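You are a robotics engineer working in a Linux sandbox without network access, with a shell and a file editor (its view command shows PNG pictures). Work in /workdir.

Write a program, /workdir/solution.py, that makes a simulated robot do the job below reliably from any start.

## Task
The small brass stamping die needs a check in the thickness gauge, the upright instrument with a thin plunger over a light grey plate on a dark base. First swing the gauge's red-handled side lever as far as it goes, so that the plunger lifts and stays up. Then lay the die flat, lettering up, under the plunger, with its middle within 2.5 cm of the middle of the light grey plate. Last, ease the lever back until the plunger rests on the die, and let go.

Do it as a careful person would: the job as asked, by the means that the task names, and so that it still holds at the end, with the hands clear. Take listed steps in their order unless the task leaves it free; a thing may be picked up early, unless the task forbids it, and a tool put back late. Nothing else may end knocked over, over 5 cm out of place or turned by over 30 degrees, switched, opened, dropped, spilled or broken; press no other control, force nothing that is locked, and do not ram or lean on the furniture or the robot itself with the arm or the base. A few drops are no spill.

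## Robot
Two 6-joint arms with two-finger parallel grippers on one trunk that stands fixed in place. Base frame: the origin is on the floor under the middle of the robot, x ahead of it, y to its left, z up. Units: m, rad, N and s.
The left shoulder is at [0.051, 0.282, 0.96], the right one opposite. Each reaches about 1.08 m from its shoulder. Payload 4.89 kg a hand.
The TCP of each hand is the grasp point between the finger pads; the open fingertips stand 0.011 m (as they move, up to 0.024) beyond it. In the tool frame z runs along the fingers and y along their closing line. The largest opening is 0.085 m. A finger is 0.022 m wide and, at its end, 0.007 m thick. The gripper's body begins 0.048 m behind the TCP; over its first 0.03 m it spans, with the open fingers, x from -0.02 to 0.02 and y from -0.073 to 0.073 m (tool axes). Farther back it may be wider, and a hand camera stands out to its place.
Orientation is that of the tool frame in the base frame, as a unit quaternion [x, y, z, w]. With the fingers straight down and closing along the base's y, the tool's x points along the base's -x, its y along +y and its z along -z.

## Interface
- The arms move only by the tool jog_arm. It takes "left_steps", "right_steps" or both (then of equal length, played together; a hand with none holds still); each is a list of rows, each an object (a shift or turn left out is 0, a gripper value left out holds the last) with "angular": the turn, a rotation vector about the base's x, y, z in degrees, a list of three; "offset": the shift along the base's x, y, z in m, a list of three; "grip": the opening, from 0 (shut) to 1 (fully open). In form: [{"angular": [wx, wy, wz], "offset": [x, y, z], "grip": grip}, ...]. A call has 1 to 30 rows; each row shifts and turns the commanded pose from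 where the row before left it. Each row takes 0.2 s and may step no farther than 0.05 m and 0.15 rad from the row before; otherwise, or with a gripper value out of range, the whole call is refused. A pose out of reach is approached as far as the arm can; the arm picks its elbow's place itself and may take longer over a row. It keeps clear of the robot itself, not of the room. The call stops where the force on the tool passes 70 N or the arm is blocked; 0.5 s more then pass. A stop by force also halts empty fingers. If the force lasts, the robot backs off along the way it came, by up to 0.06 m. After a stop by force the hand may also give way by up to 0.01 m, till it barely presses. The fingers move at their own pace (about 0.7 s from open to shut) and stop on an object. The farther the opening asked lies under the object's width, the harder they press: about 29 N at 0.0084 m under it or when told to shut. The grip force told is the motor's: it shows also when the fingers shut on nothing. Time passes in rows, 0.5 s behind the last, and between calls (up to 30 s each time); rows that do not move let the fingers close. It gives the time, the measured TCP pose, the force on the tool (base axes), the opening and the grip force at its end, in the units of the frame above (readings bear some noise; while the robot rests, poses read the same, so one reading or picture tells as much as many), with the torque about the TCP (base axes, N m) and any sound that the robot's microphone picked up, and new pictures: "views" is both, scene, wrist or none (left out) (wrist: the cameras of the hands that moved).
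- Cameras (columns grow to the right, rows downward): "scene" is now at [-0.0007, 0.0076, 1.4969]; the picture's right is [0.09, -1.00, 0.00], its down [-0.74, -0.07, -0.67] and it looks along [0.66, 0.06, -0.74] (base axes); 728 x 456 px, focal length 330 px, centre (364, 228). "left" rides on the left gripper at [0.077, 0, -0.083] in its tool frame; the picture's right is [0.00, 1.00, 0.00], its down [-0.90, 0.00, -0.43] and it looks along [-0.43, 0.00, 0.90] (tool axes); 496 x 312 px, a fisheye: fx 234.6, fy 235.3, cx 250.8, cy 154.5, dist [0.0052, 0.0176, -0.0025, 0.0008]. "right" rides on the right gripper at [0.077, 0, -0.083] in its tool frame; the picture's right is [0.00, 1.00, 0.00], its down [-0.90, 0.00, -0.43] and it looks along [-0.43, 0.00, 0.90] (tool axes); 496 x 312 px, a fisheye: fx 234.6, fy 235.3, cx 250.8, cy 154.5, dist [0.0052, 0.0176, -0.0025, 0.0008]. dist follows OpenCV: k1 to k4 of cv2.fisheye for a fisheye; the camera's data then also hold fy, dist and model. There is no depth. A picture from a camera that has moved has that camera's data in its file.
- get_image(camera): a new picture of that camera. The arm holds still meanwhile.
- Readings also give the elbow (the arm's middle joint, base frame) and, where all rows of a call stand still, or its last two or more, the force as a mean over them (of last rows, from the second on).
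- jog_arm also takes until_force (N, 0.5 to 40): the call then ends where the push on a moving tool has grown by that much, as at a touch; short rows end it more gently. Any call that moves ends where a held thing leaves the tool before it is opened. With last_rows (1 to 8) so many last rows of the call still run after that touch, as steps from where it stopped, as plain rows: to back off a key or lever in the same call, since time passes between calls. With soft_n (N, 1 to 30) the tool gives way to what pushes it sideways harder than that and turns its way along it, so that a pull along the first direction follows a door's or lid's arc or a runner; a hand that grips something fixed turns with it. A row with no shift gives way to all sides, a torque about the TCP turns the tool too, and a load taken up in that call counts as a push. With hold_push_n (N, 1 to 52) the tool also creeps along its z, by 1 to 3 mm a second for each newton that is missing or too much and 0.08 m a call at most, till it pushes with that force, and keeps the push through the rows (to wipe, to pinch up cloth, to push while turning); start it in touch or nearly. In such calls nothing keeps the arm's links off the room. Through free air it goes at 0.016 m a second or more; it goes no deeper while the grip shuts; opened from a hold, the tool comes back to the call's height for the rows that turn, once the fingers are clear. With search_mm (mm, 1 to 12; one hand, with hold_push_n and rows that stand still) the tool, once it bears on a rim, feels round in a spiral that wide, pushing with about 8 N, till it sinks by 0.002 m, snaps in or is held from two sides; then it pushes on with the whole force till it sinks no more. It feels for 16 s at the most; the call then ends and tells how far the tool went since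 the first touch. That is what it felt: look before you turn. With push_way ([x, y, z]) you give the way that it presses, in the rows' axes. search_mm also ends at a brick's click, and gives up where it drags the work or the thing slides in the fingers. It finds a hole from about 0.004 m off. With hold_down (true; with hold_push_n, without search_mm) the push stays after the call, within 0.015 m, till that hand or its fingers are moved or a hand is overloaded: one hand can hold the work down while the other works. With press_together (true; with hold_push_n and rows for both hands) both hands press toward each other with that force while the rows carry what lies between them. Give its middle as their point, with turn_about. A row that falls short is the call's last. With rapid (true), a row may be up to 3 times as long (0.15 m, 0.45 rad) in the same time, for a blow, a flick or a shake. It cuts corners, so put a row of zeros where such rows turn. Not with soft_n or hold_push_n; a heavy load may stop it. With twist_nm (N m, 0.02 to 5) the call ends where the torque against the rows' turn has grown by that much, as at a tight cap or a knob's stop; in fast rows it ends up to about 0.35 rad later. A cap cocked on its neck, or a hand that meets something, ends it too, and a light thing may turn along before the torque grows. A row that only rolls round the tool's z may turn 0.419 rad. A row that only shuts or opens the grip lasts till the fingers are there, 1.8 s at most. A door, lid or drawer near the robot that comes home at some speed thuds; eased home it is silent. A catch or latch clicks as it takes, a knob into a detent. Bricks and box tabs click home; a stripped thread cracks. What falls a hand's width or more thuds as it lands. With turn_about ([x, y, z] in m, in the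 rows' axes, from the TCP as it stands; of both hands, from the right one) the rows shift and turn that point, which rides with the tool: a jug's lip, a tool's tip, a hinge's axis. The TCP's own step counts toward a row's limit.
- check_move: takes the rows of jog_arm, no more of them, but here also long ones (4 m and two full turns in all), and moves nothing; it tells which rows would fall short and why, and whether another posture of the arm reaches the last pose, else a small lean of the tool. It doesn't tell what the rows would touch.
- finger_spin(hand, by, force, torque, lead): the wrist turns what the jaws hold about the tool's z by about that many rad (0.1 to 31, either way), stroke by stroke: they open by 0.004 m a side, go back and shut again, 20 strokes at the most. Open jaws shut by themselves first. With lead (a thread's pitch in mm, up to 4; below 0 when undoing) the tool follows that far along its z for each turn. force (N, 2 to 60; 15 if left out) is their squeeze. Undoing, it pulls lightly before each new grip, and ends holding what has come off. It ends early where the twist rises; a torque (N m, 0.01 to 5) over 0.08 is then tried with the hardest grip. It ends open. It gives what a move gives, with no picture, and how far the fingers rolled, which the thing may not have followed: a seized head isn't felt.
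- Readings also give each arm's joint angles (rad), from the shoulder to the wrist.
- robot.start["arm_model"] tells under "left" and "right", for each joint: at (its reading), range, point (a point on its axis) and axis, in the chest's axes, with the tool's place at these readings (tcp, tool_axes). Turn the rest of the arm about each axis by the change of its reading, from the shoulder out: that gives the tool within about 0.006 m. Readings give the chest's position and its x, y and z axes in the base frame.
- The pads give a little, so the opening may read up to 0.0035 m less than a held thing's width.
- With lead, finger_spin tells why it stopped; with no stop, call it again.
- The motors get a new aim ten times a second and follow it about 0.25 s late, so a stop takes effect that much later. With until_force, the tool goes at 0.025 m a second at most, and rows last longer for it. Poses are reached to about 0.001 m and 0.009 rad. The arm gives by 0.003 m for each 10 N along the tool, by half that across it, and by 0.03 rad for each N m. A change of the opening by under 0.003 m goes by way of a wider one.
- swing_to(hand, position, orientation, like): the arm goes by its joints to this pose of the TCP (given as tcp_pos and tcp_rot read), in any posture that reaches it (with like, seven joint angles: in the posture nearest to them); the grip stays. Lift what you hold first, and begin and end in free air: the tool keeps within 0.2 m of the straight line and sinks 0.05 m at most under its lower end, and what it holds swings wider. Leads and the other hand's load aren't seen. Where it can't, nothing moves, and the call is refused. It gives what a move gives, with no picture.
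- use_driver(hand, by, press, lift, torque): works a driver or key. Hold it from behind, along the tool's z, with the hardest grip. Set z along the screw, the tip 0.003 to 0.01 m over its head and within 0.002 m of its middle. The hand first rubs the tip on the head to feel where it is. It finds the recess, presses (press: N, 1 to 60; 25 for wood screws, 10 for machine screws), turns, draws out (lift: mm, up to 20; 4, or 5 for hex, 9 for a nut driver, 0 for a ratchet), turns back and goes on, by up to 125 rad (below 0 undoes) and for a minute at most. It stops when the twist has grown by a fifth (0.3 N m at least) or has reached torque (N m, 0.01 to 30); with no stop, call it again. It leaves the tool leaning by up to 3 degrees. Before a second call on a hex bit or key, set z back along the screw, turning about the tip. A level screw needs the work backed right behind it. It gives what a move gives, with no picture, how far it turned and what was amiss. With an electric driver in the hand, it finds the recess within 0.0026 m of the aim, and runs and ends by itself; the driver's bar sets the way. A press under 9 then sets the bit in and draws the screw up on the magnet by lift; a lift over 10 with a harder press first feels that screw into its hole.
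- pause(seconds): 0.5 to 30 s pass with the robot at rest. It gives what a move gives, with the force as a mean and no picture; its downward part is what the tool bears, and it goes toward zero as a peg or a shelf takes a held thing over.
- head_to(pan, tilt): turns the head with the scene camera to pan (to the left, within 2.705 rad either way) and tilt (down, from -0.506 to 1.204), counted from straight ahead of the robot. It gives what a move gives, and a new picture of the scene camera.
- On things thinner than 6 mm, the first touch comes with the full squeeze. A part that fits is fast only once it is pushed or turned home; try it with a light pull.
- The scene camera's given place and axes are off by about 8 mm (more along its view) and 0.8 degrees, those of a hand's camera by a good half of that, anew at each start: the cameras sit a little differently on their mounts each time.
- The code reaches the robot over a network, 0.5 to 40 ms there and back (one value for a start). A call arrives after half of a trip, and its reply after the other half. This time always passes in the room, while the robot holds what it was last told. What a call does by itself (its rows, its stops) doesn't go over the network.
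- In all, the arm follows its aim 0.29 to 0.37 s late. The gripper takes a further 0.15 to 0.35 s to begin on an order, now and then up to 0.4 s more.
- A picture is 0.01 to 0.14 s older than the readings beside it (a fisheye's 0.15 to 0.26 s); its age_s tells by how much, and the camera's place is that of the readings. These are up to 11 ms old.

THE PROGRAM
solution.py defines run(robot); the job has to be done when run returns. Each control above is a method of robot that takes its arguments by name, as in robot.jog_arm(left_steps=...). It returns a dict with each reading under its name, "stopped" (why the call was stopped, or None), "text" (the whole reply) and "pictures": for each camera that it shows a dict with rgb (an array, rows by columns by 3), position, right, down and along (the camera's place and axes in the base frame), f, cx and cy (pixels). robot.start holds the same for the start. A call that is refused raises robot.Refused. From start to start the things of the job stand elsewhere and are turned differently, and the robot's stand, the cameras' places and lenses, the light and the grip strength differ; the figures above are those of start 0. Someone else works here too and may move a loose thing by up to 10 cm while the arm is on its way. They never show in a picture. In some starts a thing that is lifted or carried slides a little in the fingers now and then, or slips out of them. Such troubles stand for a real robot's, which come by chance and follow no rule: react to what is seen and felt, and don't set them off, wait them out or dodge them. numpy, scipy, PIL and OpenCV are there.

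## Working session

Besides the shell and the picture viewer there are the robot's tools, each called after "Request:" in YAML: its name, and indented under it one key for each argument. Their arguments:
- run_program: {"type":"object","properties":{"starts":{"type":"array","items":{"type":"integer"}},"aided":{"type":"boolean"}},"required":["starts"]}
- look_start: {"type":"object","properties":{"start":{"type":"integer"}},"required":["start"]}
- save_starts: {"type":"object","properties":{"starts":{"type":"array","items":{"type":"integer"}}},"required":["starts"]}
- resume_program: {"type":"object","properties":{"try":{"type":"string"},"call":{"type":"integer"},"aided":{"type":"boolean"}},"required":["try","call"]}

Start 0 reads:
t: 0.0
left_tcp_pos: [0.3949, 0.2626, 1.275]
left_tcp_rot: [0.0, 1.0, 0.0, 0.0]
left_wrist_force: [-0.2, 0.0, -0.3]
left_wrist_torque: [-0.03, 0.0, 0.04]
left_finger_gap: 0.0851
left_finger_force: 0.0
left_joint angles: [0.068, -0.281, 0.0, 1.463, 1.182, 1.571, 0.068]
left_elbow: [-0.058, 0.4211, 1.3689]
right_tcp_pos: [0.3805, -0.076, 1.2707]
right_tcp_rot: [0.0, 1.0, 0.0, 0.0]
right_wrist_force: [0.0, 0.1, 0.6]
right_wrist_torque: [0.01, 0.01, -0.01]
right_finger_gap: 0.0852
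right_finger_force: 0.1
right_joint angles: [0.532, -0.045, 0.0, 1.285, 1.237, 1.571, 0.532]
right_elbow: [0.0382, -0.4236, 1.386]
chest position: [-0.0002, -0.0001, 0.9599]
chest axes: [[1.0, -0.0002, 0.0], [0.0002, 1.0, 0.0], [0.0, 0.0, 1.0]]
head pan, tilt: [0.089, 0.84]
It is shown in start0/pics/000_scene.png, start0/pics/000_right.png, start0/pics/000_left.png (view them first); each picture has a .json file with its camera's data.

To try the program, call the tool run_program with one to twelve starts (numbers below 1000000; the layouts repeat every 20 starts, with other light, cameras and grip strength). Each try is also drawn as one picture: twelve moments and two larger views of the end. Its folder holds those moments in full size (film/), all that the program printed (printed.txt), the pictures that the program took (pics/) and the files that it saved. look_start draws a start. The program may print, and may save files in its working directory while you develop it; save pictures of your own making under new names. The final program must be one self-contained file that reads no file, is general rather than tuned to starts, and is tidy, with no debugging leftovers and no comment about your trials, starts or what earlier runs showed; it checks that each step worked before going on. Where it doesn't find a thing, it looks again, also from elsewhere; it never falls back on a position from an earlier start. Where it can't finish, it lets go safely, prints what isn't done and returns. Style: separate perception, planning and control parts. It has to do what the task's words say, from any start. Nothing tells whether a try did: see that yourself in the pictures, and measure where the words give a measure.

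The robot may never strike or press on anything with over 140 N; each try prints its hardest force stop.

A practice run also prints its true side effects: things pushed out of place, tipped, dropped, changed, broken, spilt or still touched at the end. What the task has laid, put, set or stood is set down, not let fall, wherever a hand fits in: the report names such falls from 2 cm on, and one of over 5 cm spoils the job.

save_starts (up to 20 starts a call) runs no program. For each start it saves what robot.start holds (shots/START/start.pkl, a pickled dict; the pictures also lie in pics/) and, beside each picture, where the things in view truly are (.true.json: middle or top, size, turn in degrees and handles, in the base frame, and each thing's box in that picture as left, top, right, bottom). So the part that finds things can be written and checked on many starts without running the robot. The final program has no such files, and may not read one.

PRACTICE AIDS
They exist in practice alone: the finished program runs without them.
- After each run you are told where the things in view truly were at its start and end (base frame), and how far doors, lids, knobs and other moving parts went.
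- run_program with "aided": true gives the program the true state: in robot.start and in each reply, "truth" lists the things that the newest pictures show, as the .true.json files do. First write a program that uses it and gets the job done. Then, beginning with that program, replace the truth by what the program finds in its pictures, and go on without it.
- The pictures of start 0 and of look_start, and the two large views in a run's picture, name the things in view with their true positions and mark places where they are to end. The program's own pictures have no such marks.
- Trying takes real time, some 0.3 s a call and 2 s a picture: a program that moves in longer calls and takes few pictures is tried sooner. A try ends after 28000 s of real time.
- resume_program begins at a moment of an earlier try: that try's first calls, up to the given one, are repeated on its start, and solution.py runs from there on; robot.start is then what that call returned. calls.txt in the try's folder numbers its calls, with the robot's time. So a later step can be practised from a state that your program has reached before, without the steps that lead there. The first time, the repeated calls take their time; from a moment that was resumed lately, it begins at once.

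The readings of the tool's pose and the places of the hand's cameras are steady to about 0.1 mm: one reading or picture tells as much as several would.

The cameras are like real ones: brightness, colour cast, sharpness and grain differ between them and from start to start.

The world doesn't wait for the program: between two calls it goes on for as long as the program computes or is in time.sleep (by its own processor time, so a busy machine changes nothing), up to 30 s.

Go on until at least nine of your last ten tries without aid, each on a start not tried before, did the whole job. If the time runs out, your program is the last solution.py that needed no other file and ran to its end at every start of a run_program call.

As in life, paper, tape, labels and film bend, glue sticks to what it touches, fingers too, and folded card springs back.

```bash
cd /workdir; ls -laR . | head -50; cat start0/pics/*.json; nproc; python3 -c "import cv2, scipy, numpy; print(cv2.__version__, scipy.__version__, numpy.__version__)"; pip list 2>/dev/null
```

```text
.:
total 16
drwxr-xr-x  4 agent agent 4096 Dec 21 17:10 .
drwxr-xr-x 22 root  root  4096 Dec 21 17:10 ..
drwxr-xr-x  2 agent agent 4096 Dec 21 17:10 pics
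drwxr-xr-x  3 agent agent 4096 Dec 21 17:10 start0

./pics:
total 8
drwxr-xr-x 2 agent agent 4096 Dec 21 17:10 .
drwxr-xr-x 4 agent agent 4096 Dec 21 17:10 ..

./start0:
total 12
drwxr-xr-x 3 agent agent 4096 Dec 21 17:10 .
drwxr-xr-x 4 agent agent 4096 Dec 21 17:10 ..
drwxr-xr-x 2 agent agent 4096 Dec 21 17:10 pics

./start0/pics:
total 816
drwxr-xr-x 2 agent agent   4096 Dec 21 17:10 .
drwxr-xr-x 3 agent agent   4096 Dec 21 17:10 ..
-rw-r--r-- 1 agent agent    269 Jan  1  1970 000_left.json
-rw-r--r-- 1 agent agent 197431 Jan  1  1970 000_left.png
-rw-r--r-- 1 agent agent    272 Jan  1  1970 000_right.json
-rw-r--r-- 1 agent agent 205761 Jan  1  1970 000_right.png
-rw-r--r-- 1 agent agent    198 Jan  1  1970 000_scene.json
-rw-r--r-- 1 agent agent 404689 Jan  1  1970 000_scene.png
{"position": [0.3182, 0.2618, 1.3585], "right": [-0.0009, 1.0, -0.0002], "down": [0.9024, 0.001, 0.431], "along": [0.431, 0.0002, -0.9024], "f": 234.6, "cx": 250.8, "cy": 154.5, "fy": 235.3, "dist": [0.0052, 0.0176, -0.0025, 0.0008], "model": "fisheye", "age_s": 0.212}{"position": [0.3043, -0.0759, 1.3539], "right": [-0.0008, 1.0, 0.0001], "down": [0.9022, 0.0007, 0.4314], "along": [0.4314, 0.0004, -0.9022], "f": 234.6, "cx": 250.8, "cy": 154.5, "fy": 235.3, "dist": [0.0052, 0.0176, -0.0025, 0.0008], "model": "fisheye", "age_s": 0.165}{"position": [-0.0007, 0.0076, 1.4969], "right": [0.0884, -0.9961, 0.0], "down": [-0.7417, -0.0658, -0.6675], "along": [0.6649, 0.059, -0.7446], "f": 329.5, "cx": 364.0, "cy": 228.0, "age_s": 0.034}2
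4.12.0 1.16.1 2.3.5
```

View /workdir/start0/pics/000_scene.png

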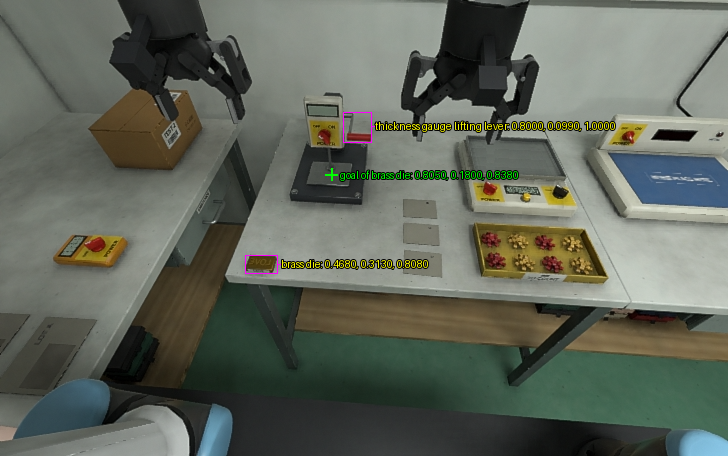

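View /workdir/start0/pics/000_right.png

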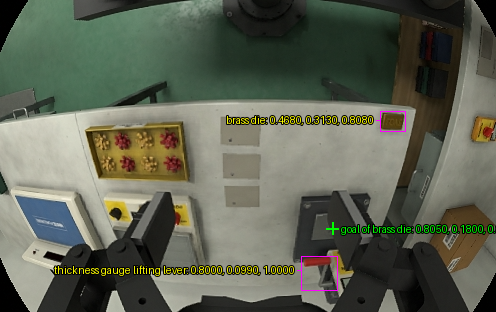

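View /workdir/start0/pics/000_left.png

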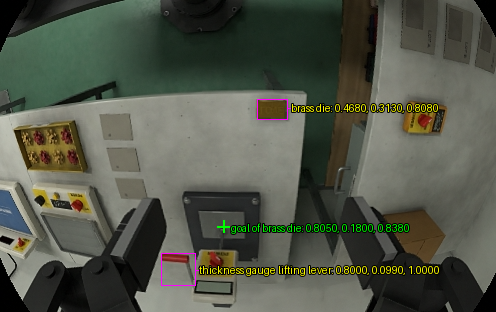

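Request:
save_starts:
  starts: [0,1,2,3,4,5,6,7,8,9,10,11,12,13,14,15,16,17,18,19]

```text
shots/0: start.pkl, pics/000_scene.true.json, pics/000_right.true.json, pics/000_left.true.json
shots/1: start.pkl, pics/000_scene.true.json, pics/000_right.true.json, pics/000_left.true.json
shots/2: start.pkl, pics/000_scene.true.json, pics/000_right.true.json, pics/000_left.true.json
shots/3: start.pkl, pics/000_scene.true.json, pics/000_right.true.json, pics/000_left.true.json
shots/4: start.pkl, pics/000_scene.true.json, pics/000_right.true.json, pics/000_left.true.json
shots/5: start.pkl, pics/000_scene.true.json, pics/000_right.true.json, pics/000_left.true.json
shots/6: start.pkl, pics/000_scene.true.json, pics/000_right.true.json, pics/000_left.true.json
shots/7: start.pkl, pics/000_scene.true.json, pics/000_right.true.json, pics/000_left.true.json
shots/8: start.pkl, pics/000_scene.true.json, pics/000_right.true.json, pics/000_left.true.json
shots/9: start.pkl, pics/000_scene.true.json, pics/000_right.true.json, pics/000_left.true.json
shots/10: start.pkl, pics/000_scene.true.json, pics/000_right.true.json, pics/000_left.true.json
shots/11: start.pkl, pics/000_scene.true.json, pics/000_right.true.json, pics/000_left.true.json
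shots/12: start.pkl, pics/000_scene.true.json, pics/000_right.true.json, pics/000_left.true.json
shots/13: start.pkl, pics/000_scene.true.json, pics/000_right.true.json, pics/000_left.true.json
shots/14: start.pkl, pics/000_scene.true.json, pics/000_right.true.json, pics/000_left.true.json
shots/15: start.pkl, pics/000_scene.true.json, pics/000_right.true.json, pics/000_left.true.json
shots/16: start.pkl, pics/000_scene.true.json, pics/000_right.true.json, pics/000_left.true.json
shots/17: start.pkl, pics/000_scene.true.json, pics/000_right.true.json, pics/000_left.true.json
shots/18: start.pkl, pics/000_scene.true.json, pics/000_right.true.json, pics/000_left.true.json
shots/19: start.pkl, pics/000_scene.true.json, pics/000_right.true.json, pics/000_left.true.json
```

```bash
cd /workdir; ls shots/0 shots/0/pics; cat shots/0/pics/*.true.json; python3 -c "
import pickle
d=pickle.load(open('shots/0/start.pkl','rb'))
for k,v in d.items():
    if k=='pictures':
        for c,p in v.items(): print(c,{a:(b if a!='rgb' else b.shape) for a,b in p.items()})
    else: print(k,v)
"
```

```text
shots/0:
pics
start.pkl

shots/0/pics:
000_left.json
000_left.png
000_left.true.json
000_right.json
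000_right.png
000_right.true.json
000_scene.json
000_scene.png
000_scene.true.json
{"time_s": 0.0, "things": [{"name": "thickness gauge lifting lever", "centre": [0.8, 0.099, 1.0], "handles": [[0.765, 0.08, 1.0]], "moves": "turns", "axis": [0.0, 1.0, 0.0], "pivot": [0.875, 0.14, 1.0], "now": -0.0, "shut_open": [0.0, 60.0], "box": [161, 253, 195, 285]}, {"name": "brass die", "centre": [0.468, 0.313, 0.808], "size": [0.07, 0.045, 0.016], "yaw": -90.0, "tilt": 0, "foot_top_z": [0.8, 0.816], "box": [257, 99, 287, 119]}, {"name": "thickness gauge anvil", "top": [0.805, 0.18, 0.838], "size": [0.12, 0.1], "yaw": -90.0}]}{"time_s": 0.0, "things": [{"name": "thickness gauge lifting lever", "centre": [0.8, 0.099, 1.0], "handles": [[0.765, 0.08, 1.0]], "moves": "turns", "axis": [0.0, 1.0, 0.0], "pivot": [0.875, 0.14, 1.0], "now": -0.0, "shut_open": [0.0, 60.0], "box": [301, 256, 337, 290]}, {"name": "brass die", "centre": [0.468, 0.313, 0.808], "size": [0.07, 0.045, 0.016], "yaw": -90.0, "tilt": 0, "foot_top_z": [0.8, 0.816], "box": [380, 111, 405, 131]}, {"name": "thickness gauge anvil", "top": [0.805, 0.18, 0.838], "size": [0.12, 0.1], "yaw": -90.0}]}{"time_s": 0.0, "things": [{"name": "thickness gauge lifting lever", "centre": [0.8, 0.099, 1.0], "handles": [[0.765, 0.08, 1.0]], "moves": "turns", "axis": [0.0, 1.0, 0.0], "pivot": [0.875, 0.14, 1.0], "now": -0.0, "shut_open": [0.0, 60.0], "box": [343, 112, 371, 142]}, {"name": "brass die", "centre": [0.468, 0.313, 0.808], "size": [0.07, 0.045, 0.016], "yaw": -90.0, "tilt": 0, "foot_top_z": [0.8, 0.816], "box": [245, 255, 277, 273]}, {"name": "thickness gauge anvil", "top": [0.805, 0.18, 0.838], "size": [0.12, 0.1], "yaw": -90.0}]}stopped None
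text t: 0.0
left_tcp_pos: [0.3949, 0.2626, 1.275]
left_tcp_rot: [0.0, 1.0, 0.0, 0.0]
left_wrist_force: [-0.2, 0.0, -0.3]
left_wrist_torque: [-0.03, 0.0, 0.04]
left_finger_gap: 0.0851
left_finger_force: 0.0
left_joint angles: [0.068, -0.281, 0.0, 1.463, 1.182, 1.571, 0.068]
left_elbow: [-0.058, 0.4211, 1.3689]
right_tcp_pos: [0.3805, -0.076, 1.2707]
right_tcp_rot: [0.0, 1.0, 0.0, 0.0]
right_wrist_force: [0.0, 0.1, 0.6]
right_wrist_torque: [0.01, 0.01, -0.01]
right_finger_gap: 0.0852
right_finger_force: 0.1
right_joint angles: [0.532, -0.045, 0.0, 1.285, 1.237, 1.571, 0.532]
right_elbow: [0.0382, -0.4236, 1.386]
chest position: [-0.0002, -0.0001, 0.9599]
chest axes: [[1.0, -0.0002, 0.0], [0.0002, 1.0, 0.0], [0.0, 0.0, 1.0]]
head pan, tilt: [0.089, 0.84]
t 0.0
left_tcp_pos [0.3949, 0.2626, 1.275]
left_tcp_rot [0.0, 1.0, 0.0, 0.0]
left_wrist_force [-0.2, 0.0, -0.3]
left_wrist_torque [-0.03, 0.0, 0.04]
left_finger_gap 0.0851
left_finger_force 0.0
left_joint angles [0.068, -0.281, 0.0, 1.463, 1.182, 1.571, 0.068]
left_elbow [-0.058, 0.4211, 1.3689]
right_tcp_pos [0.3805, -0.076, 1.2707]
right_tcp_rot [0.0, 1.0, 0.0, 0.0]
right_wrist_force [0.0, 0.1, 0.6]
right_wrist_torque [0.01, 0.01, -0.01]
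right_finger_gap 0.0852
right_finger_force 0.1
right_joint angles [0.532, -0.045, 0.0, 1.285, 1.237, 1.571, 0.532]
right_elbow [0.0382, -0.4236, 1.386]
chest position [-0.0002, -0.0001, 0.9599]
chest axes [[1.0, -0.0002, 0.0], [0.0002, 1.0, 0.0], [0.0, 0.0, 1.0]]
head pan, tilt [0.089, 0.84]
scene {'position': array([-7.0000e-04,  7.6000e-03,  1.4969e+00]), 'right': array([ 0.0884, -0.9961,  0.    ]), 'down': array([-0.7417, -0.0658, -0.6675]), 'along': array([ 0.6649,  0.059 , -0.7446]), 'f': 329.5, 'cx': 364.0, 'cy': 228.0, 'age_s': 0.034, 'rgb': (456, 728, 3)}
right {'position': array([ 0.3043, -0.0759,  1.3539]), 'right': array([-8.e-04,  1.e+00,  1.e-04]), 'down': array([9.022e-01, 7.000e-04, 4.314e-01]), 'along': array([ 4.314e-01,  4.000e-04, -9.022e-01]), 'f': 234.6, 'cx': 250.8, 'cy': 154.5, 'fy': 235.3, 'dist': array([ 0.0052,  0.0176, -0.0025,  0.0008]), 'model': 'fisheye', 'age_s': 0.165, 'rgb': (312, 496, 3)}
left {'position': array([0.3182, 0.2618, 1.3585]), 'right': array([-9.e-04,  1.e+00, -2.e-04]), 'down': array([0.9024, 0.001 , 0.431 ]), 'along': array([ 4.310e-01,  2.000e-04, -9.024e-01]), 'f': 234.6, 'cx': 250.8, 'cy': 154.5, 'fy': 235.3, 'dist': array([ 0.0052,  0.0176, -0.0025,  0.0008]), 'model': 'fisheye', 'age_s': 0.212, 'rgb': (312, 496, 3)}
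arm_model {'left': {'at': [0.06824, -0.281, 0.0, 1.46259, 1.18159, 1.57062, 0.06807], 'range': [[-2.96706, 2.96706], [-1.65806, 1.95477], [0.0, 0.0], [0.03491, 2.86234], [-1.15192, 4.76475], [-2.96706, 2.96706], [-3.05433, 3.05433]], 'point': [[0.06, 0.42, 0.0], [0.0506, 0.2823, 0.0], [0.0506, 0.2823, 0.0], [-0.058, 0.4211, 0.4083], [0.3038, 0.3963, 0.5571], [0.2951, 0.2696, 0.5571], [0.3949, 0.2628, 0.4571]], 'axis': [[0.0, 0.0, -1.0], [0.0682, 0.9977, 0.0], [0.0, 0.0, 0.0], [0.0682, 0.9977, 0.0], [-0.0682, -0.9977, 0.0], [0.9977, -0.0682, 0.0001], [0.0, 0.0002, 1.0]], 'slides': [False, False, False, False, False, False, False], 'tcp': [0.3949, 0.2627, 0.3151], 'tool_axes': [[-1.0, 0.0002, 0.0], [0.0002, 1.0, -0.0002], [0.0, -0.0002, -1.0]]}, 'right': {'at': [0.53215, -0.04625, 0.0, 1.28386, 1.23796, 1.57097, 0.53233], 'range': [[-2.96706, 2.96706], [-1.65806, 1.95477], [0.0, 0.0], [0.03491, 2.86234], [-1.15192, 4.76475], [-2.96706, 2.96706], [-3.05433, 3.05433]], 'point': [[0.06, -0.42, 0.0], [-0.01, -0.3011, 0.0], [-0.01, -0.3011, 0.0], [0.0395, -0.4239, 0.4245], [0.3588, -0.2359, 0.5527], [0.2943, -0.1265, 0.5527], [0.3805, -0.0758, 0.4527]], 'axis': [[0.0, 0.0, 1.0], [-0.5074, 0.8617, 0.0], [0.0, 0.0, 0.0], [-0.5074, 0.8617, 0.0], [0.5074, -0.8617, 0.0], [-0.8617, -0.5074, -0.0002], [0.0002, 0.0, -1.0]], 'slides': [False, False, False, False, False, False, False], 'tcp': [0.3805, -0.0758, 0.3107], 'tool_axes': [[-1.0, 0.0, -0.0002], [0.0, 1.0, 0.0], [0.0002, 0.0, -1.0]]}}
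```

```bash
cd /workdir; mkdir -p dev; cat > dev/mont.py <<'E'
import pickle, numpy as np, cv2
for g in range(0,20,4):
    ims=[]
    for s in range(g,g+4):
        d=pickle.load(open(f'shots/{s}/start.pkl','rb'))
        im=np.ascontiguousarray(d['pictures']['scene']['rgb'][:,:,::-1]).copy()
        cv2.putText(im,str(s),(10,30),0,1,(0,0,255),2)
        ims.append(im)
    cv2.imwrite(f'dev/m{g}.png',np.vstack([np.hstack(ims[:2]),np.hstack(ims[2:])]))
E
python3 dev/mont.py
```

```text
(no output)
```

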